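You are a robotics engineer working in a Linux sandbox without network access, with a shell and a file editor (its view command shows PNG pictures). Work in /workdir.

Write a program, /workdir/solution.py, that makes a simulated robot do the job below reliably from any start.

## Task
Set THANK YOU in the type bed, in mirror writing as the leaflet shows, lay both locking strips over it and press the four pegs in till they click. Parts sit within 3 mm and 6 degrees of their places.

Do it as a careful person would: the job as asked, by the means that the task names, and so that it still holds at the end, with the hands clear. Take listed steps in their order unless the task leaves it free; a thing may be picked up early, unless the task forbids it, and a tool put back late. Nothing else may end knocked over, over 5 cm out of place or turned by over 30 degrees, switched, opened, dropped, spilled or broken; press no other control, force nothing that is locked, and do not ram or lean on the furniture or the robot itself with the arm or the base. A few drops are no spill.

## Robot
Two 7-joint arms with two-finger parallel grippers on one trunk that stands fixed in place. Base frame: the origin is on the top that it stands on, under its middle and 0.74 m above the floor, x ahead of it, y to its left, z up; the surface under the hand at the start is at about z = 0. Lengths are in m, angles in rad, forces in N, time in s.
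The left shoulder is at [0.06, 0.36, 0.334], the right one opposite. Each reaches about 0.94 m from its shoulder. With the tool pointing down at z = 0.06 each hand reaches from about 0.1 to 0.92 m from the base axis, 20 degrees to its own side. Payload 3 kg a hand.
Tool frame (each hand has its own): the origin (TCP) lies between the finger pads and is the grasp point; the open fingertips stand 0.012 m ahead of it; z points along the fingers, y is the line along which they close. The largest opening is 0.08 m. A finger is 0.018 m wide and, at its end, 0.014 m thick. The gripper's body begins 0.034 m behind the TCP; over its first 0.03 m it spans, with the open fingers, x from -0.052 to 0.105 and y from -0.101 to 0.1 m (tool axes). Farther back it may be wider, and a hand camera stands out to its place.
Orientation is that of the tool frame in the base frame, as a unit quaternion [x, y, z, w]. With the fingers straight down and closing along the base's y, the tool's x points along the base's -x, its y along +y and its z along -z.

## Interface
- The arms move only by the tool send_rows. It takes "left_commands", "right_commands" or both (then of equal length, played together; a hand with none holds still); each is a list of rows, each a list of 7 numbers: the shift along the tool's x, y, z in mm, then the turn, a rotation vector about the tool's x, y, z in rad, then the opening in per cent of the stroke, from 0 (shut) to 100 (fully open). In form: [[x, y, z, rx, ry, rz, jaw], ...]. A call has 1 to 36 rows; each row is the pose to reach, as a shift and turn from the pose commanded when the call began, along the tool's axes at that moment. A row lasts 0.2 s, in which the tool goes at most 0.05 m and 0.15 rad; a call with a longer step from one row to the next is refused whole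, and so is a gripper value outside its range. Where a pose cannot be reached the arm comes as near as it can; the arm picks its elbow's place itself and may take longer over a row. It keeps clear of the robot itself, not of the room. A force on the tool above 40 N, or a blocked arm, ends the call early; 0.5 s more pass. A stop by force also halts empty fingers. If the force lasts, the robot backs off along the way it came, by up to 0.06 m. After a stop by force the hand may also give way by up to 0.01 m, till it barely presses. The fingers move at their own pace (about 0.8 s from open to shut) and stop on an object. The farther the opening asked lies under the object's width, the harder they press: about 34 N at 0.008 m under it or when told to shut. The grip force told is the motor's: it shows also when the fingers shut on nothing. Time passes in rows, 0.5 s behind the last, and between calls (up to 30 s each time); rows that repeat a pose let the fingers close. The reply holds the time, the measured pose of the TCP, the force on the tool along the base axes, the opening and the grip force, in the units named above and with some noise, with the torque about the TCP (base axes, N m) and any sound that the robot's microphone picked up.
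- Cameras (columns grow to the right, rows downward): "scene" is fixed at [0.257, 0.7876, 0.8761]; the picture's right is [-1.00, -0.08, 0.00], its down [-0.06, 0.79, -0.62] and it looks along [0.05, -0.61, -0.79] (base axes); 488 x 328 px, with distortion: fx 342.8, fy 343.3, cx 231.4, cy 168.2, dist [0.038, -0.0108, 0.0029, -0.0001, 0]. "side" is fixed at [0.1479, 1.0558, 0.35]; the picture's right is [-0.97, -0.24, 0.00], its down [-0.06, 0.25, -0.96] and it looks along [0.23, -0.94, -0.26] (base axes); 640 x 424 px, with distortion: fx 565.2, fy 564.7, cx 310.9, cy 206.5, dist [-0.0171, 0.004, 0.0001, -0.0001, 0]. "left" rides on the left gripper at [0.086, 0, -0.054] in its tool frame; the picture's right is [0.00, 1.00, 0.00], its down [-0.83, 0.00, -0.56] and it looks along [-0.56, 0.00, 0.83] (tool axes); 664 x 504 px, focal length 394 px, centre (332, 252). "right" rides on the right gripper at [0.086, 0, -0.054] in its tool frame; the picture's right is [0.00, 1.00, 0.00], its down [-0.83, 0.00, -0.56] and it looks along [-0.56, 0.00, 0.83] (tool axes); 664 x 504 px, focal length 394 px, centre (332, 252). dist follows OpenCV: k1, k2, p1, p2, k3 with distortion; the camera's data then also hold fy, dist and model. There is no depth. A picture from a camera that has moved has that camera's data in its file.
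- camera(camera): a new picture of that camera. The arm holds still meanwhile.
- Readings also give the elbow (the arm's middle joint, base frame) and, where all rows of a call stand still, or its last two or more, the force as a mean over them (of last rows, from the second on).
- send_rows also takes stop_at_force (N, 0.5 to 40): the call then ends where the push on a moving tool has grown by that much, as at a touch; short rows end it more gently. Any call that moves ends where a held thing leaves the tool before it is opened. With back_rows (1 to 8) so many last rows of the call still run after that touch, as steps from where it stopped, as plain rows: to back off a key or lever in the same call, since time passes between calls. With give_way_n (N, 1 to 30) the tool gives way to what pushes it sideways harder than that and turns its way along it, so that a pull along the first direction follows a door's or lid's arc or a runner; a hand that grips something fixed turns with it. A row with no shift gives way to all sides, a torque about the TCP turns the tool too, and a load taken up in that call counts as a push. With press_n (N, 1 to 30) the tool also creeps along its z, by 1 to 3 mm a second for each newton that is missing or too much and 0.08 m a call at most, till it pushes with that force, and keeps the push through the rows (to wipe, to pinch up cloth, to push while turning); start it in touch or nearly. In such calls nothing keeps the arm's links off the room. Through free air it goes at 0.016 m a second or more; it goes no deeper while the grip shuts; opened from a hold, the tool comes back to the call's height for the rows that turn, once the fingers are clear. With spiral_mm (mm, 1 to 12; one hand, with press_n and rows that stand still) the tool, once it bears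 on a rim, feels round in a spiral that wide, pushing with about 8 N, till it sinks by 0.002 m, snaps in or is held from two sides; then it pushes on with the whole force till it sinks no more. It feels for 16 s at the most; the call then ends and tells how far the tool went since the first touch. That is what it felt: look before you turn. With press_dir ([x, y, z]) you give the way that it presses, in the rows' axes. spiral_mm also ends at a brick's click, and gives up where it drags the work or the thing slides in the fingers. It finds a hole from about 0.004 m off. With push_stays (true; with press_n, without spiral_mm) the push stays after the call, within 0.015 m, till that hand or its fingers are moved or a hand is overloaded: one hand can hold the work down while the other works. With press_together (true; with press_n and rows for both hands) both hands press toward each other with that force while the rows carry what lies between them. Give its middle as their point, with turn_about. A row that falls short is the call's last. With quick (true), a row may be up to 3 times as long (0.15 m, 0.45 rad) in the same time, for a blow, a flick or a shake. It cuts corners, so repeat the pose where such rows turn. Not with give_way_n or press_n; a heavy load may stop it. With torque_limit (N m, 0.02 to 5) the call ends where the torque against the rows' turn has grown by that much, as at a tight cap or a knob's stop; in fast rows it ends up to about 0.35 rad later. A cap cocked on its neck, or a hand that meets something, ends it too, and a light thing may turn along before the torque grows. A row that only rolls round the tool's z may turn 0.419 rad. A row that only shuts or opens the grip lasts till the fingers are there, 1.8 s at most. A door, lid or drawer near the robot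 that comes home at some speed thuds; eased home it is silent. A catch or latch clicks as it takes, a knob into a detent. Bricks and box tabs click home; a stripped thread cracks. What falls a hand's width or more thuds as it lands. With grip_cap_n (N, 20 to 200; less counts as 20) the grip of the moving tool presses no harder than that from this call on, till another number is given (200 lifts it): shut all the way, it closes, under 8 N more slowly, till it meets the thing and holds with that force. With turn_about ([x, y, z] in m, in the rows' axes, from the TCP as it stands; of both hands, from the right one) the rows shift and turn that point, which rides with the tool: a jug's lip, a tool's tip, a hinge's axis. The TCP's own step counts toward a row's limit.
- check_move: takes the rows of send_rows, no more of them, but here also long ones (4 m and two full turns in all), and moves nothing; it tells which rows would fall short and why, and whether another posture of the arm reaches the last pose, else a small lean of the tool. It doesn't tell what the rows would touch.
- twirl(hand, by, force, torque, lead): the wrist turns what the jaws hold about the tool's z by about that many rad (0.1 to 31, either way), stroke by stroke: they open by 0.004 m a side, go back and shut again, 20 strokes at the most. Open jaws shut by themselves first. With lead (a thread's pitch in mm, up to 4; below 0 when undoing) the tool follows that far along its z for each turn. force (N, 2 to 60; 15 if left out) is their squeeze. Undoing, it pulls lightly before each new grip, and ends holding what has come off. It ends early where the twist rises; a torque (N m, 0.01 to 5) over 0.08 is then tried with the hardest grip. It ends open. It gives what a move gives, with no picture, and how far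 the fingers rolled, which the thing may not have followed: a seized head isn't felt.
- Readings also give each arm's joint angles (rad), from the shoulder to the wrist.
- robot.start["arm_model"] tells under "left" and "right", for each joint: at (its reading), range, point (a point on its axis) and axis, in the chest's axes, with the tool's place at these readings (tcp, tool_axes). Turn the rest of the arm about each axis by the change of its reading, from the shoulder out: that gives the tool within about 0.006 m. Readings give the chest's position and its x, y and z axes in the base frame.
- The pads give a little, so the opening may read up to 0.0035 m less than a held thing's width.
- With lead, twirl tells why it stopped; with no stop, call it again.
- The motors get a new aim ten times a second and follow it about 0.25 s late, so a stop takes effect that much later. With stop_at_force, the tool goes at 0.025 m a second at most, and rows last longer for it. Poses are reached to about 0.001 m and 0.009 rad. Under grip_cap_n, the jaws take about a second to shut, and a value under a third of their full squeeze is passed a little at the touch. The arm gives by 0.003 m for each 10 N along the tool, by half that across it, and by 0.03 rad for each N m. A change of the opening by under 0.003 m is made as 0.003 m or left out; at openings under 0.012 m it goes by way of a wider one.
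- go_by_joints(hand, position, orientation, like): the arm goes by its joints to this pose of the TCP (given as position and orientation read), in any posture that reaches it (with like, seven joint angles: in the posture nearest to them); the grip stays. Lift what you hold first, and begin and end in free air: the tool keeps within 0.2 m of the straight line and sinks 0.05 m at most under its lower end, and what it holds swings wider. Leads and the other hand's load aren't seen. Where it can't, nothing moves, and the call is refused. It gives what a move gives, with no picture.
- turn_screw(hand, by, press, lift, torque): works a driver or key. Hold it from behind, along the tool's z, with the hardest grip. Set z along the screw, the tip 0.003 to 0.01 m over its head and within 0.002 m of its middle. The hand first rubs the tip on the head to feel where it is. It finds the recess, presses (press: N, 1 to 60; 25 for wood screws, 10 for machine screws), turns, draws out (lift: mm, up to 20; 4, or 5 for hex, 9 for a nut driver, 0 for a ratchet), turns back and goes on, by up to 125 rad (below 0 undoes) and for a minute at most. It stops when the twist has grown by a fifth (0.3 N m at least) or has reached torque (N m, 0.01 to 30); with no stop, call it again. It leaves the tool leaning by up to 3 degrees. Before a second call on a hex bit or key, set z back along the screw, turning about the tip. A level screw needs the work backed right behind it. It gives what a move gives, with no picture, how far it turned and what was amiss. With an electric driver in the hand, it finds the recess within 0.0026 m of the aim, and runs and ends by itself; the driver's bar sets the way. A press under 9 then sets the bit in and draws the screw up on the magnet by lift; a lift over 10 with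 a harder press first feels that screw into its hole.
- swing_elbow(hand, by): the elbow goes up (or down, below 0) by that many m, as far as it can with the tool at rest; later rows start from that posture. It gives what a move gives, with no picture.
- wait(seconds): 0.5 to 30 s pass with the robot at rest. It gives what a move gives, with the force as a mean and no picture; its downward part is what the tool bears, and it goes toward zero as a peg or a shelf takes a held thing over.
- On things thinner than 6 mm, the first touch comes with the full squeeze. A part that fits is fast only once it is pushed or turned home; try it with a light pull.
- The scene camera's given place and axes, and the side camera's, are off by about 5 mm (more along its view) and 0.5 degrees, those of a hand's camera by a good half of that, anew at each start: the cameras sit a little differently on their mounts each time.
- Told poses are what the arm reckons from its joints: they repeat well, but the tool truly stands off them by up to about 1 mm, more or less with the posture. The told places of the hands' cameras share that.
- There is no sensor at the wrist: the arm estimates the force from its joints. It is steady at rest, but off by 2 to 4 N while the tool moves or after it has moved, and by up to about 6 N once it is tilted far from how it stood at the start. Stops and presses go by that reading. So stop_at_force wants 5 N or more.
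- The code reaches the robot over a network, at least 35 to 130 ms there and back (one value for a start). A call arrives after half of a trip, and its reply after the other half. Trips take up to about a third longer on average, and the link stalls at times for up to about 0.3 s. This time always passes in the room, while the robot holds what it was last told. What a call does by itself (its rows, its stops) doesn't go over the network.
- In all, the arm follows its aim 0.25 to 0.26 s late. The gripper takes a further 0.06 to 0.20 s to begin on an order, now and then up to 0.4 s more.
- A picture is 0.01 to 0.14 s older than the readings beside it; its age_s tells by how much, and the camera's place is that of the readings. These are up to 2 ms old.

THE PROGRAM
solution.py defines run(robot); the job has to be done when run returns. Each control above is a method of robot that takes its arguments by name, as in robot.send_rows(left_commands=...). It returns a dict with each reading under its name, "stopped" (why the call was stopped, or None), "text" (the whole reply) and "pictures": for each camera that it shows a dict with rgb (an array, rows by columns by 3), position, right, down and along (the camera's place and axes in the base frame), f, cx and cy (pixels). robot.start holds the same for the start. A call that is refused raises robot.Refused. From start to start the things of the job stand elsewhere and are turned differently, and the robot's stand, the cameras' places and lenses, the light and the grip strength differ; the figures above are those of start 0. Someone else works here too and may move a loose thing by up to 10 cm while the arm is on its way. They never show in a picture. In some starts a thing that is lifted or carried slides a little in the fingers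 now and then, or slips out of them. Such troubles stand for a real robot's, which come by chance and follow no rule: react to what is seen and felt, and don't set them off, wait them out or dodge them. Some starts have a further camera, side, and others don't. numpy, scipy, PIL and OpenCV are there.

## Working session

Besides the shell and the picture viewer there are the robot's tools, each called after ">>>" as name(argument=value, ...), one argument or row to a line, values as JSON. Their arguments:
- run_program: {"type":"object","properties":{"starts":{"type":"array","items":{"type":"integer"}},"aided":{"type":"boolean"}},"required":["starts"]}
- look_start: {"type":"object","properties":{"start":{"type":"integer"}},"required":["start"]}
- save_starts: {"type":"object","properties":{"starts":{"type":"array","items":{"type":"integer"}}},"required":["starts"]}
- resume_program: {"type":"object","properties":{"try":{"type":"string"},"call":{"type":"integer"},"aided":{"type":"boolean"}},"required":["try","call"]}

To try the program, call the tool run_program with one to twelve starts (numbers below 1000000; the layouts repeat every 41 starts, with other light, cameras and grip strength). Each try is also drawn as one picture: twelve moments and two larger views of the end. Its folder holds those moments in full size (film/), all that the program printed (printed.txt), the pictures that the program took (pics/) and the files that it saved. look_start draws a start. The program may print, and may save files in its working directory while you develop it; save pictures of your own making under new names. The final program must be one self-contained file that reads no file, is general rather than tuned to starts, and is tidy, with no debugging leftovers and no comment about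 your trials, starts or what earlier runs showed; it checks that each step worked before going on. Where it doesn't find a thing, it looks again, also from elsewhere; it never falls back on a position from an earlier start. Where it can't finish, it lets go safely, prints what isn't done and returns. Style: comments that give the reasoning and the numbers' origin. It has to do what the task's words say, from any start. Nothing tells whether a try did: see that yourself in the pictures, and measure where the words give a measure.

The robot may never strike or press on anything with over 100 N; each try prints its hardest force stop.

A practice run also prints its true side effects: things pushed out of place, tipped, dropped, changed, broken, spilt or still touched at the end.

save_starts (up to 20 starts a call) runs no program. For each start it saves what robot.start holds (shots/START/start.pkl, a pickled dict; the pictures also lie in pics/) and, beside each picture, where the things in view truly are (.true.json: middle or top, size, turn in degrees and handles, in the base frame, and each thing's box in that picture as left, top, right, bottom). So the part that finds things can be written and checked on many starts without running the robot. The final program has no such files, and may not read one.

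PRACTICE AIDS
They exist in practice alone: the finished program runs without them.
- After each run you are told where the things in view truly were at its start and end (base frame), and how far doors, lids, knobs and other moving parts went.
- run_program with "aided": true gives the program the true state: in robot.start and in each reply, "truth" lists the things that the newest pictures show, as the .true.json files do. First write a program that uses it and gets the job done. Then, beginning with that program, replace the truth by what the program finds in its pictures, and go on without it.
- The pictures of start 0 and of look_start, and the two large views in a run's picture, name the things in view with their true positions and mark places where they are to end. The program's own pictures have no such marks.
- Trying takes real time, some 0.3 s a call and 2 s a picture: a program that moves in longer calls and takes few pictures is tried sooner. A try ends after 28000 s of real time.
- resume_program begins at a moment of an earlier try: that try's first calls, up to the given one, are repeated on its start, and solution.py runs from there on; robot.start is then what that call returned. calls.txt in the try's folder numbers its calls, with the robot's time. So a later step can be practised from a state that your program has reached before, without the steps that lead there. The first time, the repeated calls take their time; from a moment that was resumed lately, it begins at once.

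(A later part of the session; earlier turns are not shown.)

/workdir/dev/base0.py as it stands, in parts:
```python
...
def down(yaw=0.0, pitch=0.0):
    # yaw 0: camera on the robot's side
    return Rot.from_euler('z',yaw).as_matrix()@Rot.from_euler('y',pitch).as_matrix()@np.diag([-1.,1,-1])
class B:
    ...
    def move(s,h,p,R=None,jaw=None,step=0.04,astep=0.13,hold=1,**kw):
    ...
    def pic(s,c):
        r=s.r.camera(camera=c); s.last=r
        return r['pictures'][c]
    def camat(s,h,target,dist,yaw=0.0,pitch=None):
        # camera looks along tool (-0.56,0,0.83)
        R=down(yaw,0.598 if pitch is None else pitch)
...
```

```bash
cd /workdir; ls runs/005_start0 runs/005_start0/pics; cut -c1-400 runs/005_start0/printed.txt; cat runs/005_start0/calls.txt | head -30
```

```text
runs/005_start0:
calls.txt
film
film.png
pics
printed.txt
solution.py

runs/005_start0/pics:
000_left.json
000_left.png
000_right.json
000_right.png
000_scene.json
000_scene.png
000_side.json
000_side.png
003_left.json
003_left.png
005_left.json
005_left.png
008_left.json
008_left.png
010_left.json
010_left.png
013_left.json
013_left.png
015_left.json
015_left.png
017_left.json
017_left.png
019_left.json
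019_left.png
022_left.json
022_left.png
dict_keys(['stopped', 'text', 'time_s', 'left_position', 'left_orientation', 'left_contact_force', 'left_ft_torque', 'left_grip_width', 'left_grasp_force', 'left_joint angles', 'left_elbow', 'right_position', 'right_orientation', 'right_contact_force', 'right_ft_torque', 'right_grip_width', 'right_grasp_force', 'right_joint angles', 'right_elbow', 'chest position', 'chest axes', 'truth', 'pictures
[{'name': 'letter t block', 'centre': [0.382, 0.247, 0.019], 'size': [0.024, 0.028, 0.037], 'yaw': -94.0, 'tilt': 0, 'foot_top_z': [0.0, 0.037]}, {'name': 'letter h block', 'centre': [0.29, -0.015, 0.019], 'size': [0.024, 0.028, 0.037], 'yaw': 174.0, 'tilt': 0, 'foot_top_z': [0.0, 0.037]}, {'name': 'letter a block', 'centre': [0.429, 0.376, 0.019], 'size': [0.024, 0.028, 0.037], 'yaw': 89.0, 'tilt
['Refused', 'start']
move left [0.35 0.25 0.35] err [0.2 0.6 0.4] 0.002 q [0.18, -0.799, 0.159, 2.719, 0.12, 1.218, 0.25] F [-0.2, -1.3, -0.3] w 0.08 t 1.6
move left [0.4399 0.25   0.3094] err [-0.1 -0.6  0.3] 0.0041 q [0.108, -0.597, 0.209, 2.787, 0.054, 0.654, 0.26] F [-1.6, -0.7, 0.0] w 0.08 t 2.9
taken
[{'name': 'letter t block', 'centre': [0.382, 0.247, 0.019], 'size': [0.024, 0.028, 0.037], 'yaw': -94.0, 'tilt': 0, 'foot_top_z': [0.0, 0.037]}, {'name': 'letter h block', 'centre': [0.29, -0.015, 0.019], 'size': [0.024, 0.028, 0.037], 'yaw': 174.0, 'tilt': 0, 'foot_top_z': [0.0, 0.037]}, {'name': 'letter a block', 'centre': [0.429, 0.376, 0.019], 'size': [0.024, 0.028, 0.037], 'yaw': 89.0, 'tilt
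move left [0.5417 0.13   0.1551] err [-0.5 -0.3 -0.1] 0.0049 q [0.075, 0.222, 0.365, 2.342, -0.255, 0.513, 0.646] F [0.4, -0.8, -0.6] w 0.08 t 5.0
move left [0.5417 0.26   0.1551] err [0.2 0.4 0. ] 0.0045 q [-0.11, 0.113, 0.305, 2.491, -0.119, 0.45, 0.298] F [0.0, -2.4, -0.8] w 0.08 t 6.6
move left [0.3205 0.13   0.307 ] err [-0.2  0.3  0.6] 0.0059 q [0.098, -0.291, 0.428, 2.396, 0.379, 1.566, 0.365] F [0.2, -1.7, -0.5] w 0.08 t 9.1
[{'name': 'letter t block', 'centre': [0.382, 0.247, 0.019], 'size': [0.024, 0.028, 0.037], 'yaw': -94.0, 'tilt': 0, 'foot_top_z': [0.0, 0.037]}, {'name': 'letter h block', 'centre': [0.29, -0.015, 0.019], 'size': [0.024, 0.028, 0.037], 'yaw': 174.0, 'tilt': 0, 'foot_top_z': [0.0, 0.037]}, {'name': 'letter a block', 'centre': [0.429, 0.376, 0.019], 'size': [0.024, 0.028, 0.037], 'yaw': 89.0, 'tilt
move left [0.3206 0.13   0.127 ] err [-0.2 -0.4  0.1] 0.0031 q [0.112, 0.099, 0.468, 2.55, 0.319, 1.037, 0.349] F [0.0, -0.1, 0.9] w 0.08 t 10.9
move left [0.2421 0.13   0.1278] err [-0.2  0.   0.3] 0.0045 q [0.342, -0.365, 0.749, 3.032, 0.59, 0.449, 0.518] F [-0.1, -1.7, -1.1] w 0.08 t 12.8
move left [0.3446 0.23   0.1047] err [-0.3  0.4  0.3] 0.0028 q [-0.155, -0.162, 0.693, 2.986, 0.363, 0.3, 0.185] F [-1.8, -2.5, -0.7] w 0.08 t 14.4
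move left [0.3946 0.13   0.1047] err [-0.2  0.2 -0.4] 0.0045 q [-0.232, 0.113, 0.787, 2.704, -0.229, 0.367, 0.768] F [-0.5, -0.2, 0.0] w 0.08 t 15.9
move left [ 0.3533 -0.08    0.1213] err [ 0.2  0.2 -0.3] 0.0045 q [0.218, 0.403, 0.737, 2.279, -0.478, 0.613, 1.319] F [-0.6, -2.0, 0.0] w 0.08 t 17.9
dict_keys(['stopped', 'text', 'taken', 'truth', 'pictures'])
1 1.6 s send_rows
2 2.9 s send_rows
3 3.0 s camera
4 5.0 s send_rows
5 5.0 s camera
6 6.6 s send_rows
7 6.7 s camera
8 9.1 s send_rows
9 9.1 s camera
10 10.9 s send_rows
11 11.0 s camera
12 12.8 s send_rows
13 12.8 s camera
14 14.4 s send_rows
15 14.5 s camera
16 15.9 s send_rows
17 15.9 s camera
18 17.9 s send_rows
19 18.0 s camera
```

```bash
cd /workdir; cat > dev/mont.py <<'E'
import sys,cv2,numpy as np
# mont.py out cols scale rot files...
out,cols,sc,rot=sys.argv[1],int(sys.argv[2]),float(sys.argv[3]),int(sys.argv[4])
ims=[]
for f in sys.argv[5:]:
    i=cv2.imread(f)
    if rot: i=i[::-1,::-1]
    i=cv2.resize(i,None,fx=sc,fy=sc,interpolation=cv2.INTER_CUBIC if sc>1 else cv2.INTER_AREA)
    cv2.putText(i,f.split('/')[-1][:-4],(3,14),0,0.5,(255,0,255),1)
    ims.append(i)
h=max(i.shape[0] for i in ims); w=max(i.shape[1] for i in ims)
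ims=[np.pad(i,((0,h-i.shape[0]),(0,w-i.shape[1]),(0,0))) for i in ims]
while len(ims)%cols: ims.append(ims[0]*0)
cv2.imwrite(out,np.vstack([np.hstack(ims[k:k+cols]) for k in range(0,len(ims),cols)]))
E
P=runs/005_start0/pics; python3 dev/mont.py pics/a.png 2 1.4 1 $P/003_left.png $P/005_left.png $P/008_left.png $P/010_left.png;  python3 dev/mont.py pics/b.png 2 1.4 1 $P/013_left.png $P/017_left.png $P/019_left.png $P/022_left.png
```

```text
(no output)
```

View /workdir/pics/a.png

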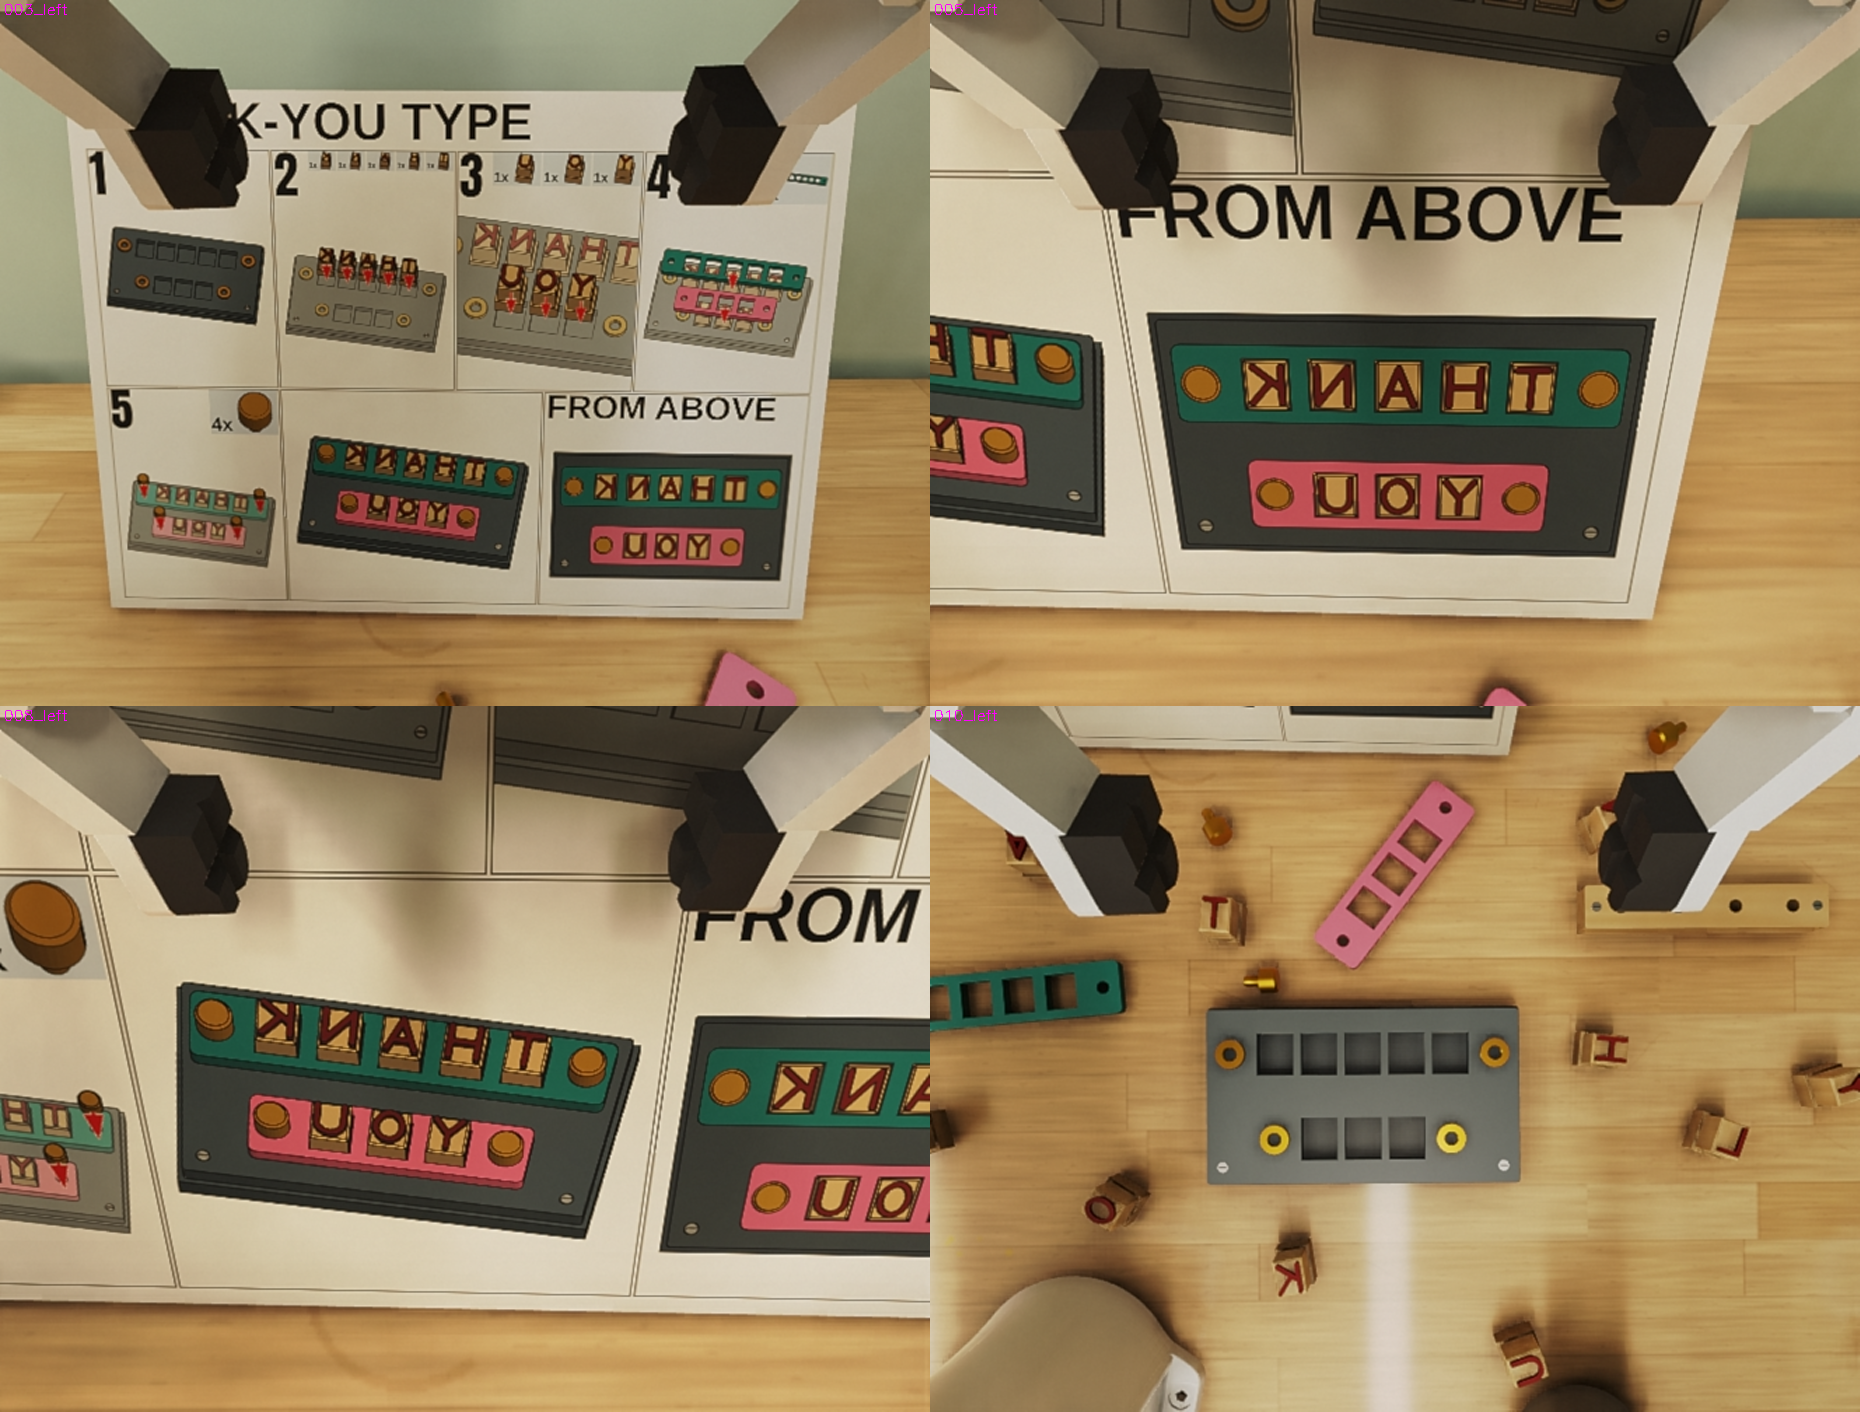

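View /workdir/pics/b.png

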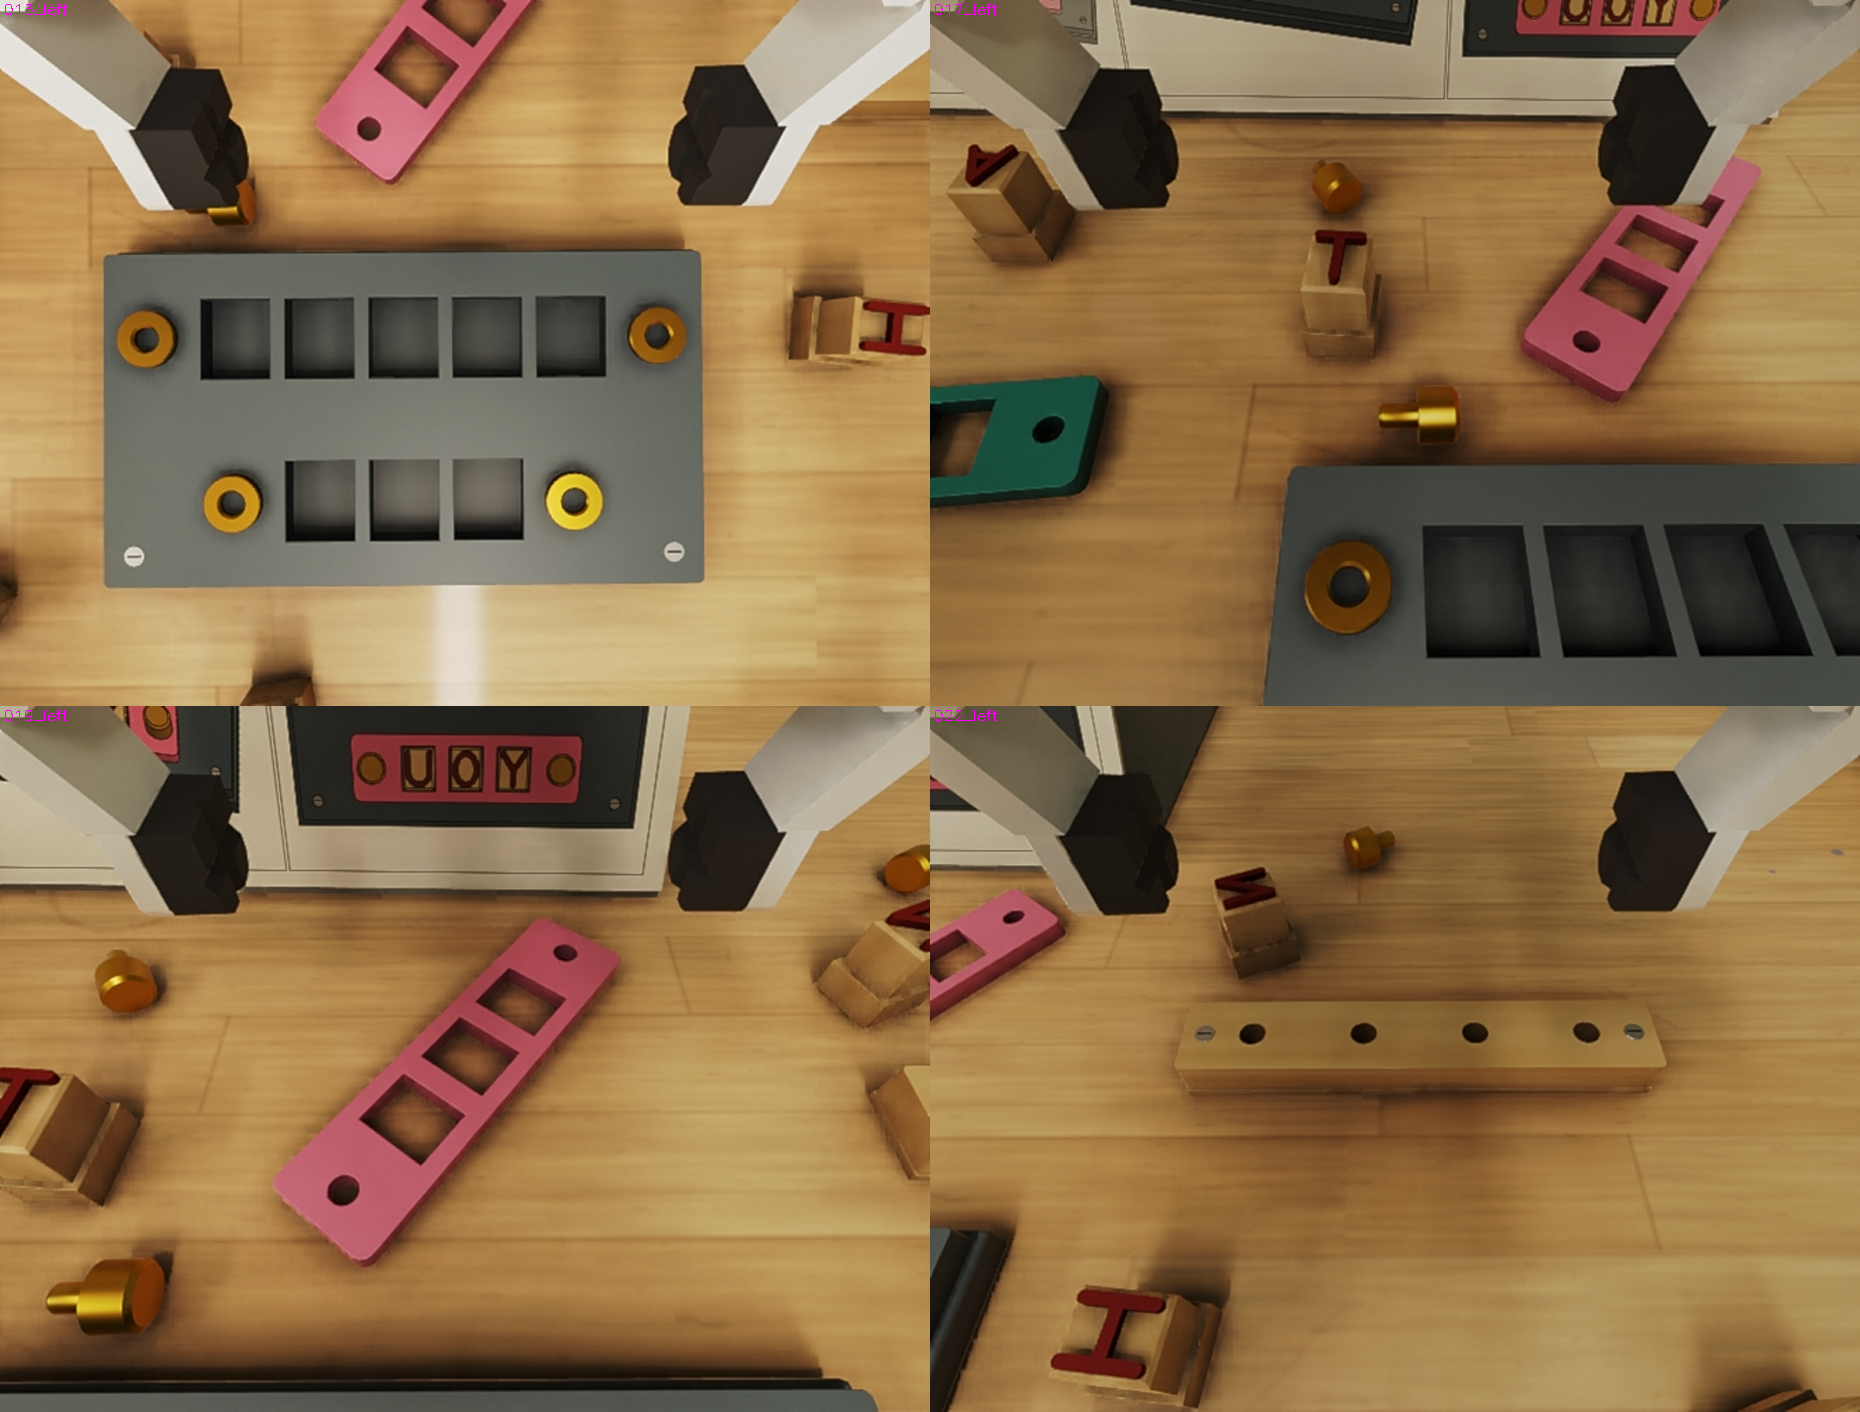

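```bash
cd /workdir; python3 - <<'E'
s=open('dev/base0.py').read()
s=s.replace("""        r=s.r.camera(camera=c); s.last=r
""","""        r=s.r.camera(camera=c)
        P=dict(r['pictures'][c]); P['read']={k:v for k,v in s.last.items() if k not in('pictures','truth','text')}; P['truth']=r.get('truth'); P['cam']=c
        s.n+=1; pickle.dump(P,open('v%03d.pkl'%s.n,'wb'))
""")
open('dev/base0.py','w').write(s)
E
cat dev/base0.py > solution.py; cat >> solution.py <<'E'
def look(b,h,eye,target,up):
    # camera axes: right=tool y, along
    along=np.array(target,float)-eye; along/=np.linalg.norm(along)
    right=np.cross(np.array(up,float),along); right/=np.linalg.norm(right)
    dn=np.cross(along,right)
    C=np.array([right,dn,along]).T
    Ct=np.array([[0,1,0],[-0.8263,0,-0.5633],[-0.5633,0,0.8263]]).T
    R=C@Ct.T
    b.move(h,np.array(eye)-R@np.array([0.086,0,-0.054]),R); return b.pic(h)
def run(robot):
    b=B(robot)
    b.move('left',[0.35,0.25,0.25],down(0))
    b.move('right',[0.36,-0.15,0.25],down(0))
    b.move('left',[0.35,0.25,0.22],down(-np.pi/2))
    look(b,'left',np.array([0.36,0.17,0.27]),[0.36,-0.15,0.29],[0,0,1])
    look(b,'left',np.array([0.36,0.25,0.30]),[0.36,-0.15,0.34],[0,0,1])
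    look(b,'left',np.array([0.36,0.12,0.255]),[0.36,-0.15,0.27],[0,0,1])
    b.move('right',[0.36,-0.15,0.25],down(-np.pi/2)); b.pic('left')
    b.move('right',[0.36,-0.06,0.25],down(-np.pi/2)); b.pic('left')
    b.move('right',[0.36,-0.06,0.25],down(-np.pi/2),jaw=0,hold=8); b.pic('left'); b.pic('right')
    b.move('right',[0.36,-0.06,0.25],down(-np.pi/2),jaw=25,hold=8); b.pic('left'); b.pic('right')
    b.move('right',[0.36,-0.06,0.25],down(-np.pi/4),jaw=100,hold=8); b.pic('left'); b.pic('right')
    b.move('right',[0.36,-0.15,0.25],down(np.pi/2)); b.pic('left')
    print(robot.check_move(right_commands=[[0,0,0,0,0,3,100],[500,0,0,0,0,3,100]]))
E
```

```text
(no output)
```

>>> run_program(
  starts=[0],
)

```text
start 0: the program ran to its end; ended at 28 s after 25 calls; force stops 2, the hardest at 49 N; side effects: none; picture: runs/006_start0/film.png
truly, at the start (base frame, m): letter t block middle [0.382, 0.247, 0.019], turned -94.0 degrees; letter h block middle [0.29, -0.015, 0.019], turned 174.0 degrees; letter a block middle [0.429, 0.376, 0.019], turned 89.0 degrees; letter n block middle [0.449, -0.023, 0.019], turned 23.0 degrees; letter k block middle [0.141, 0.199, 0.019], turned -81.0 degrees; long locking strip middle [0.33, 0.424, 0.004], turned 95.0 degrees; letter y block middle [0.264, -0.176, 0.019], turned -162.0 degrees; letter o block middle [0.187, 0.322, 0.019], turned -32.0 degrees; letter u block middle [0.08, 0.042, 0.019], turned 19.0 degrees; short locking strip middle [0.417, 0.127, 0.004], turned -38.0 degrees; locking peg middle [0.452, 0.255, 0.009], turned 30.0 degrees; locking peg middle [0.341, 0.222, 0.009], turned 92.0 degrees; locking peg middle [0.077, -0.214, 0.009], turned 158.0 degrees; locking peg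 middle [0.515, -0.07, 0.009], turned -60.0 degrees; leaflet middle [0.605, 0.252, 0.133], turned -91.0 degrees; carton of blank cards middle [0.64, -0.47, 0.035], turned -83.0 degrees
truly, at the end (base frame, m): letter t block middle [0.382, 0.247, 0.019], turned -94.0 degrees; letter h block middle [0.29, -0.015, 0.019], turned 174.0 degrees; letter a block middle [0.429, 0.376, 0.019], turned 89.0 degrees; letter n block middle [0.449, -0.023, 0.019], turned 23.0 degrees; letter k block middle [0.141, 0.199, 0.019], turned -81.0 degrees; long locking strip middle [0.33, 0.424, 0.004], turned 95.0 degrees; letter y block middle [0.264, -0.176, 0.019], turned -162.0 degrees; letter o block middle [0.187, 0.322, 0.019], turned -32.0 degrees; short locking strip middle [0.417, 0.127, 0.004], turned -38.0 degrees; locking peg middle [0.452, 0.255, 0.009], turned 30.0 degrees; locking peg middle [0.341, 0.222, 0.009], turned 92.0 degrees; locking peg middle [0.515, -0.07, 0.009], turned -60.0 degrees; letter l block middle [0.23, -0.095, 0.019], turned -110.0 degrees; leaflet middle [0.605, 0.252, 0.133], turned -91.0 degrees
t [ 0.36 -0.15  0.25] err [-0.4 -0.7 -0.2] 0.002 q [0.326, -0.464, 0.298, 2.754, 0.176, 0.841, 0.476] F [0.1, 1.1, 1.7] w 0.08 t 4.1
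move left [0.35 0.25 0.22] err [-0.3 -0.3  0.4] 0.004 q [0.496, -0.59, -0.155, 2.946, -0.124, 0.789, -1.117] F [-0.9, -1.7, -0.8] w 0.08 t 7.5
move left [0.36   0.0797 0.3164] err [-0.2 -0.6  0.1] 0.0021 q [1.417, -0.824, -0.845, 2.887, 0.852, 0.323, -1.756] F [-2.0, 0.6, -2.2] w 0.08 t 9.9
move left [0.36   0.1614 0.3497] err [-0.3  0.6 -0.2] 0.0051 q [0.991, -0.979, -0.763, 2.936, 0.62, 0.66, -1.655] F [-2.0, 2.2, -1.4] w 0.08 t 11.3
move left [0.36   0.0293 0.3007] err [ 0.3  0.4 -0.1] 0.0032 q [1.756, -0.778, -1.002, 2.801, 1.007, 0.138, -1.874] F [-1.6, 1.7, -0.8] w 0.08 t 13.0
move right [ 0.36 -0.15  0.25] err [-0.1  0.  -0.3] 0.0049 q [0.042, -0.52, 0.593, 2.738, 0.367, 0.885, 1.899] F [-2.0, 0.5, 2.4] w 0.08 t 16.4
move right [ 0.36 -0.06  0.25] err [ 0.1  0.5 -0.3] 0.0032 q [-0.065, -0.377, 0.853, 2.569, 0.374, 0.862, 2.073] F [-1.2, -0.3, 1.9] w 0.08 t 17.9
move right [ 0.36 -0.06  0.25] err [ 0.2 -0.5 -0.3] 0.0024 q [-0.063, -0.379, 0.852, 2.571, 0.375, 0.86, 2.07] F [-1.0, 0.5, 1.8] w 0.0 t 21.1
move right [ 0.36 -0.06  0.25] err [ 0.2 -0.5 -0.3] 0.0032 q [-0.063, -0.379, 0.852, 2.571, 0.375, 0.86, 2.07] F [-0.9, 0.5, 1.8] w 0.02 t 23.8
STOP stopped in row 8 (left hand): the force on the tool passed its limit at 49 N (the readings are from after the stop) (hand on the other arm); the commanded pose is now the measured one
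move right [ 0.36 -0.06  0.25] err [8.2 2.6 2.2] 0.249 q [0.0, -0.291, 0.775, 2.513, 0.244, 0.906, 1.618] F [-1.1, 1.8, 0.7] w 0.0796 t 26.0
STOP stopped in row 8 (left hand): the force on the tool passed its limit at 48 N (the readings are from after the stop) (hand on the other arm); the commanded pose is now the measured one
move right [ 0.36 -0.15  0.25] err [15.2 61.6  0.9] 1.8589 q [0.119, -0.295, 0.588, 2.55, 0.209, 0.918, 0.834] F [-1.6, 0.6, 2.1] w 0.0796 t 28.3
{'stopped': None, 'text': "right hand would fall short: row 1, 2 (row 1: the arm would meet the robot's body; short by 0.0 m and 1.1 rad; no clear posture reaches the last pose from here; it does with the tool turned by [-0.419, -0.314, 0.035] rad about the base axes)", 'right hand would fall short': "row 1, 2 (row 1: the arm would meet the robot's body; short by 0.0 m and 1.1 rad; no clear posture reaches the last pose from here; it does with the tool turned by [-0.419, -0.314, 0.035] rad about the base axes)", 'pictures': {}}
```

```bash
cd /workdir; ls runs/006_start0 runs/006_start0/*/; P=runs/006_start0/pics; python3 dev/mont.py pics/a.png 3 1 1 $(ls $P/0*.png | grep -v 000_)
```

```text
runs/006_start0:
calls.txt
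film
film.png
pics
printed.txt
solution.py
v001.pkl
v002.pkl
v003.pkl
v004.pkl
v005.pkl
v006.pkl
v007.pkl
v008.pkl
v009.pkl
v010.pkl
v011.pkl
v012.pkl

runs/006_start0/film/:
00_0s.png
01_0s.png
02_8s.png
03_8s.png
04_13s.png
05_13s.png
06_21s.png
07_21s.png
08_26s.png
09_26s.png
10_28s.png
11_28s.png

runs/006_start0/pics/:
000_left.json
000_left.png
000_right.json
000_right.png
000_scene.json
000_scene.png
000_side.json
000_side.png
006_left.json
006_left.png
008_left.json
008_left.png
011_left.json
011_left.png
013_left.json
013_left.png
015_left.json
015_left.png
018_left.json
018_left.png
019_right.json
019_right.png
021_left.json
021_left.png
022_right.json
022_right.png
024_left.json
024_left.png
025_right.json
025_right.png
028_left.json
028_left.png
```

View /workdir/pics/a.png

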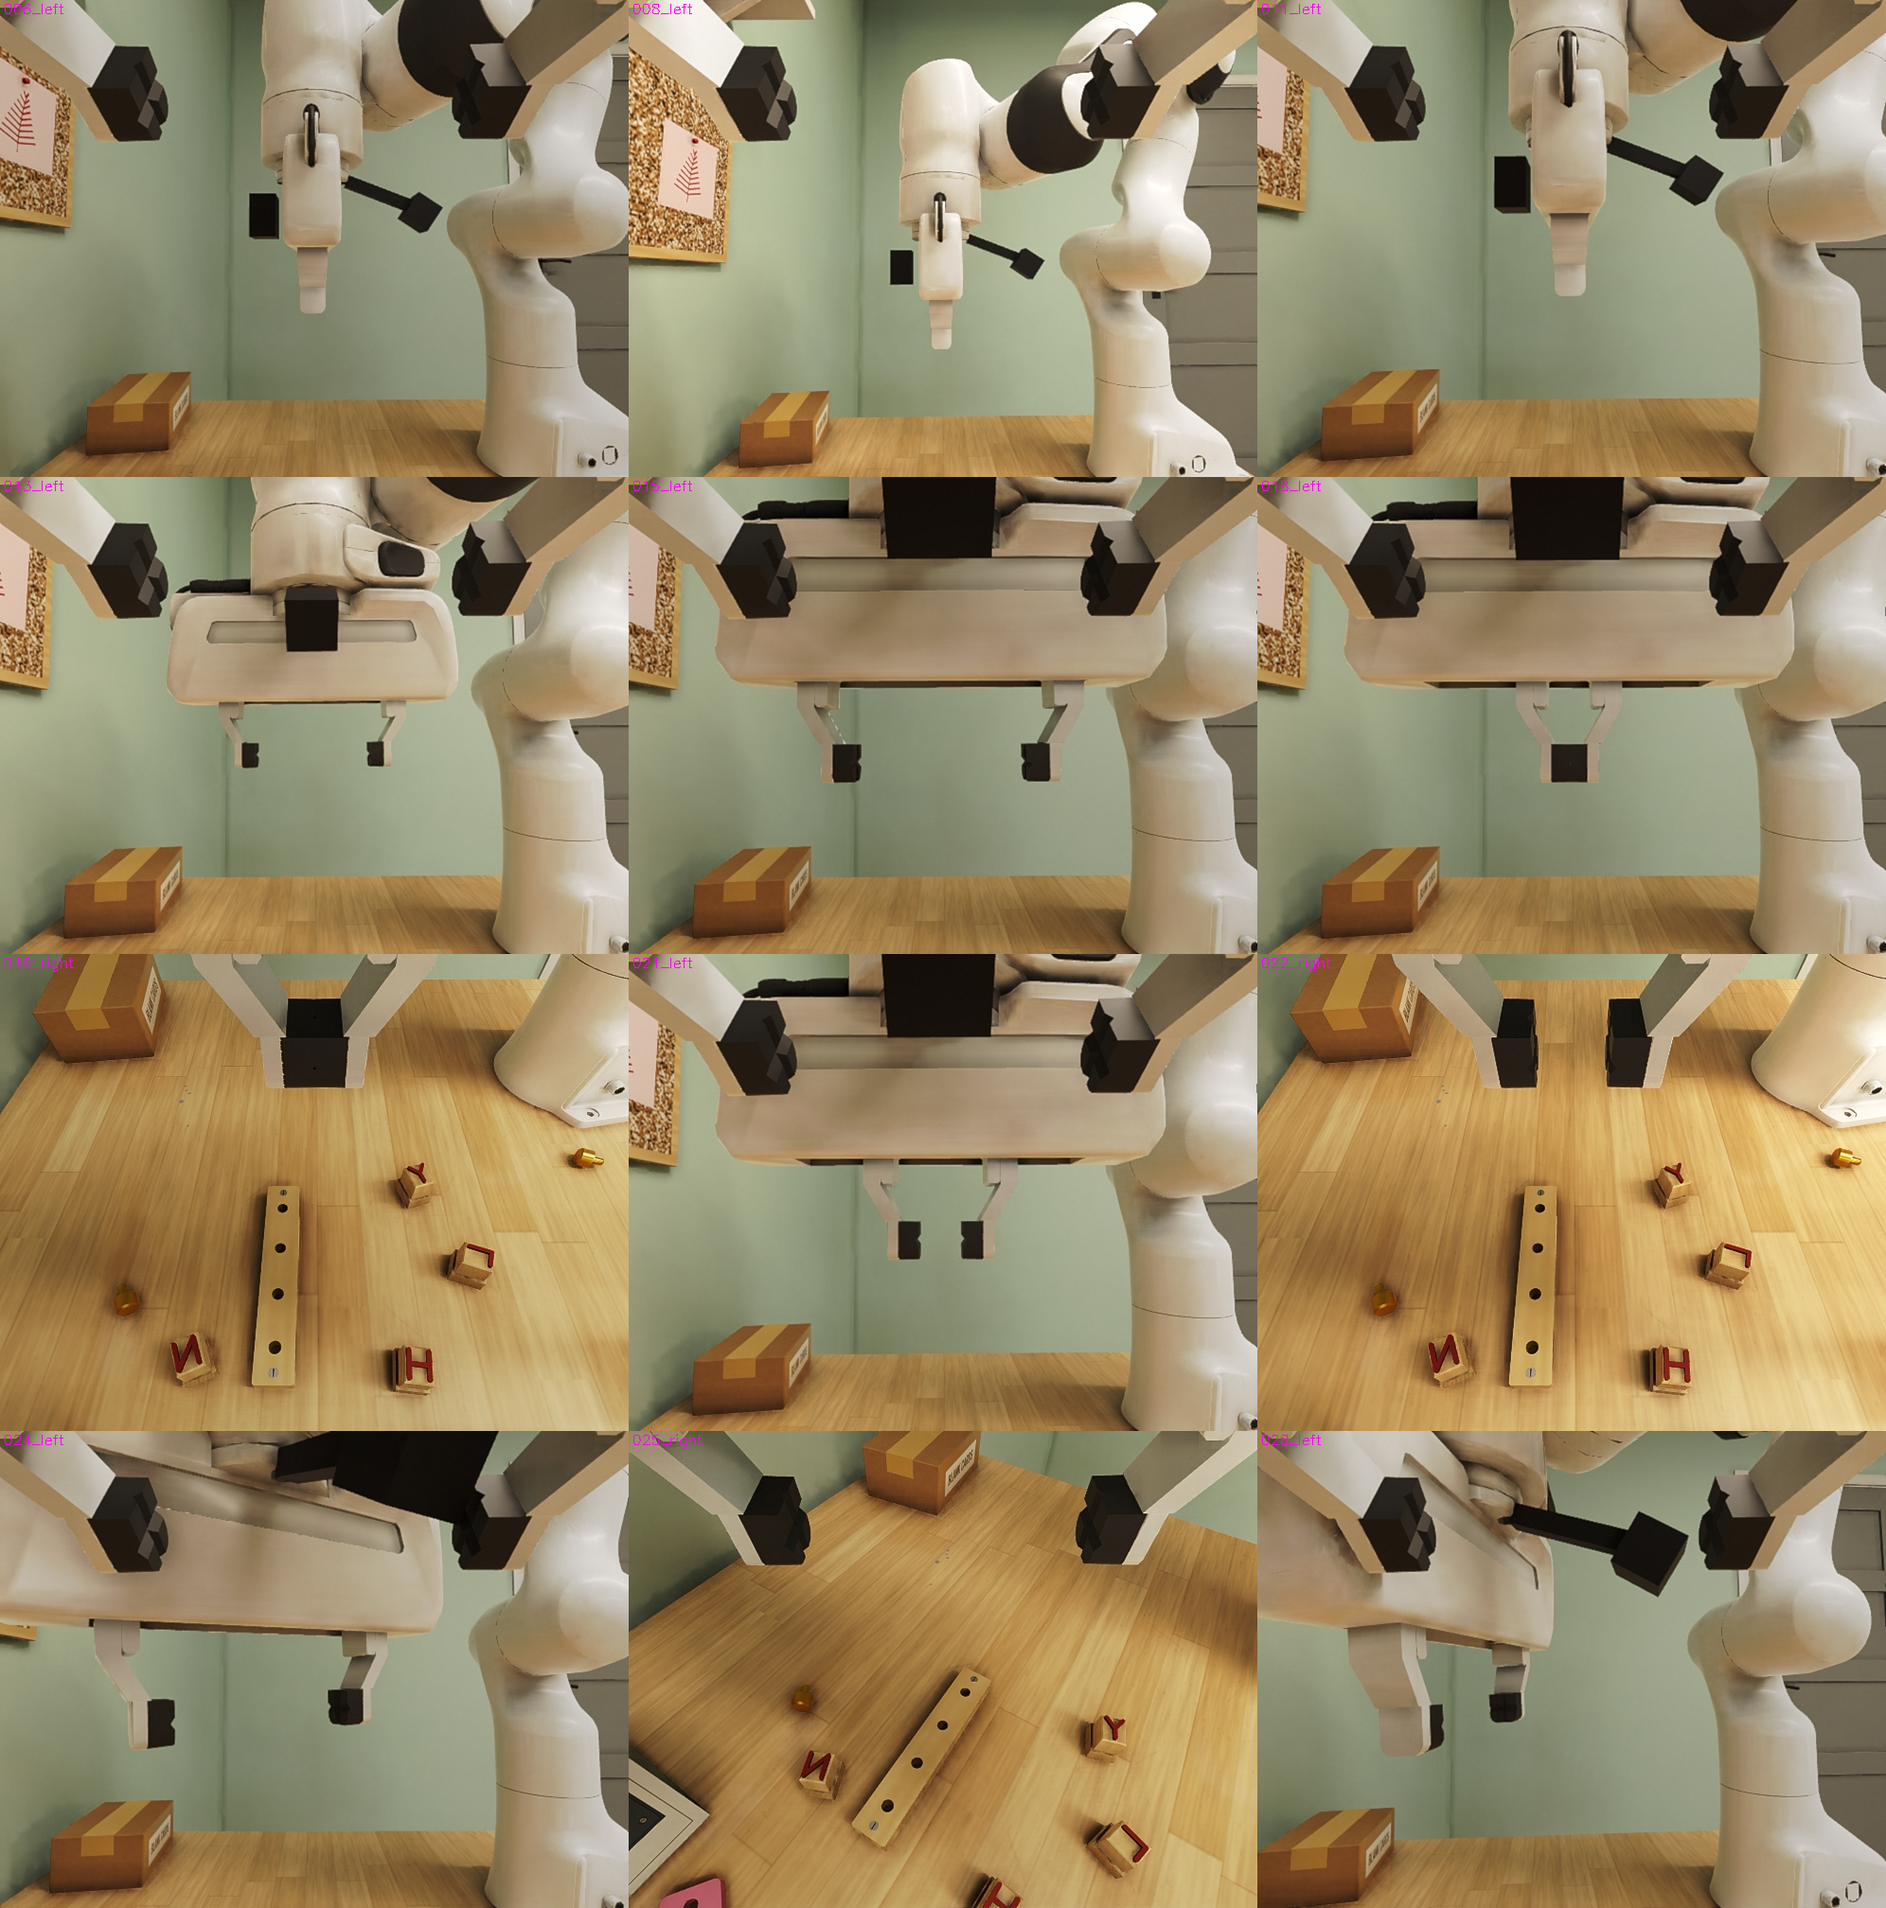

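```bash
cd /workdir; cat > dev/util.py <<'E'
import pickle,numpy as np,cv2
from scipy.spatial.transform import Rotation as Rot
def load(f): return pickle.load(open(f,'rb'))
def proj(P,X):
    d=np.asarray(X,float)-P['position']; z=d@P['along']
    return np.stack([P['cx']+P['f']*(d@P['right'])/z,P['cy']+P['f']*(d@P['down'])/z],-1)
def rect(P,O,U,V,ur,vr,res,grid=0.01):
    u=np.arange(ur[0],ur[1],res); v=np.arange(vr[0],vr[1],res)
    X=np.array(O)+u[None,:,None]*np.array(U)+v[:,None,None]*np.array(V)
    m=(proj(P,X)-0.5).astype(np.float32)
    im=cv2.remap(np.ascontiguousarray(P['rgb'][...,::-1]),m[...,0],m[...,1],cv2.INTER_CUBIC)
    if grid:
        o=im.copy()
        for g in np.arange(np.ceil(ur[0]/grid),ur[1]/grid):
            x=int(round((g*grid-ur[0])/res)); cv2.line(o,(x,0),(x,9999),(255,255,0),1); cv2.putText(im,'%d'%round(g*grid*1000),(x+1,10),0,0.35,(255,0,0),1)
        for g in np.arange(np.ceil(vr[0]/grid),vr[1]/grid):
            y=int(round((g*grid-vr[0])/res)); cv2.line(o,(0,y),(9999,y),(255,255,0),1); cv2.putText(im,'%d'%round(g*grid*1000),(1,y-1),0,0.35,(255,0,0),1)
        im=cv2.addWeighted(im,0.7,o,0.3,0)
    return im
E
python3 - <<'E'
import sys; sys.path.insert(0,'dev')
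from util import *
P=load('runs/006_start0/v003.pkl'); p=np.array(P['read']['right_position']); R=Rot.from_quat(P['read']['right_orientation']).as_matrix()
a=rect(P,p,R[:,0],R[:,2],(-0.08,0.13),(-0.17,0.03),0.00025)
P=load('runs/006_start0/v008.pkl'); p=np.array(P['read']['right_position']); R=Rot.from_quat(P['read']['right_orientation']).as_matrix()
b=rect(P,p+R[:,0]*0.009,R[:,1],R[:,2],(-0.04,0.04),(-0.05,0.02),0.0000875,0.005)
cv2.imwrite('pics/a.png',np.hstack([a[:800],b[:800]]))
P=load('runs/006_start0/v011.pkl'); i=P['rgb'][::-1,::-1,::-1][30:160,70:200].astype(float)
Q=load('runs/006_start0/v009.pkl'); j=Q['rgb'][::-1,::-1,::-1][30:160,240:420].astype(float)
k=np.hstack([i,j]); k=255*(k/255)**0.45
cv2.imwrite('pics/b.png',cv2.resize(k.astype(np.uint8),None,fx=5,fy=5,interpolation=cv2.INTER_CUBIC))
E
```

```text
(no output)
```

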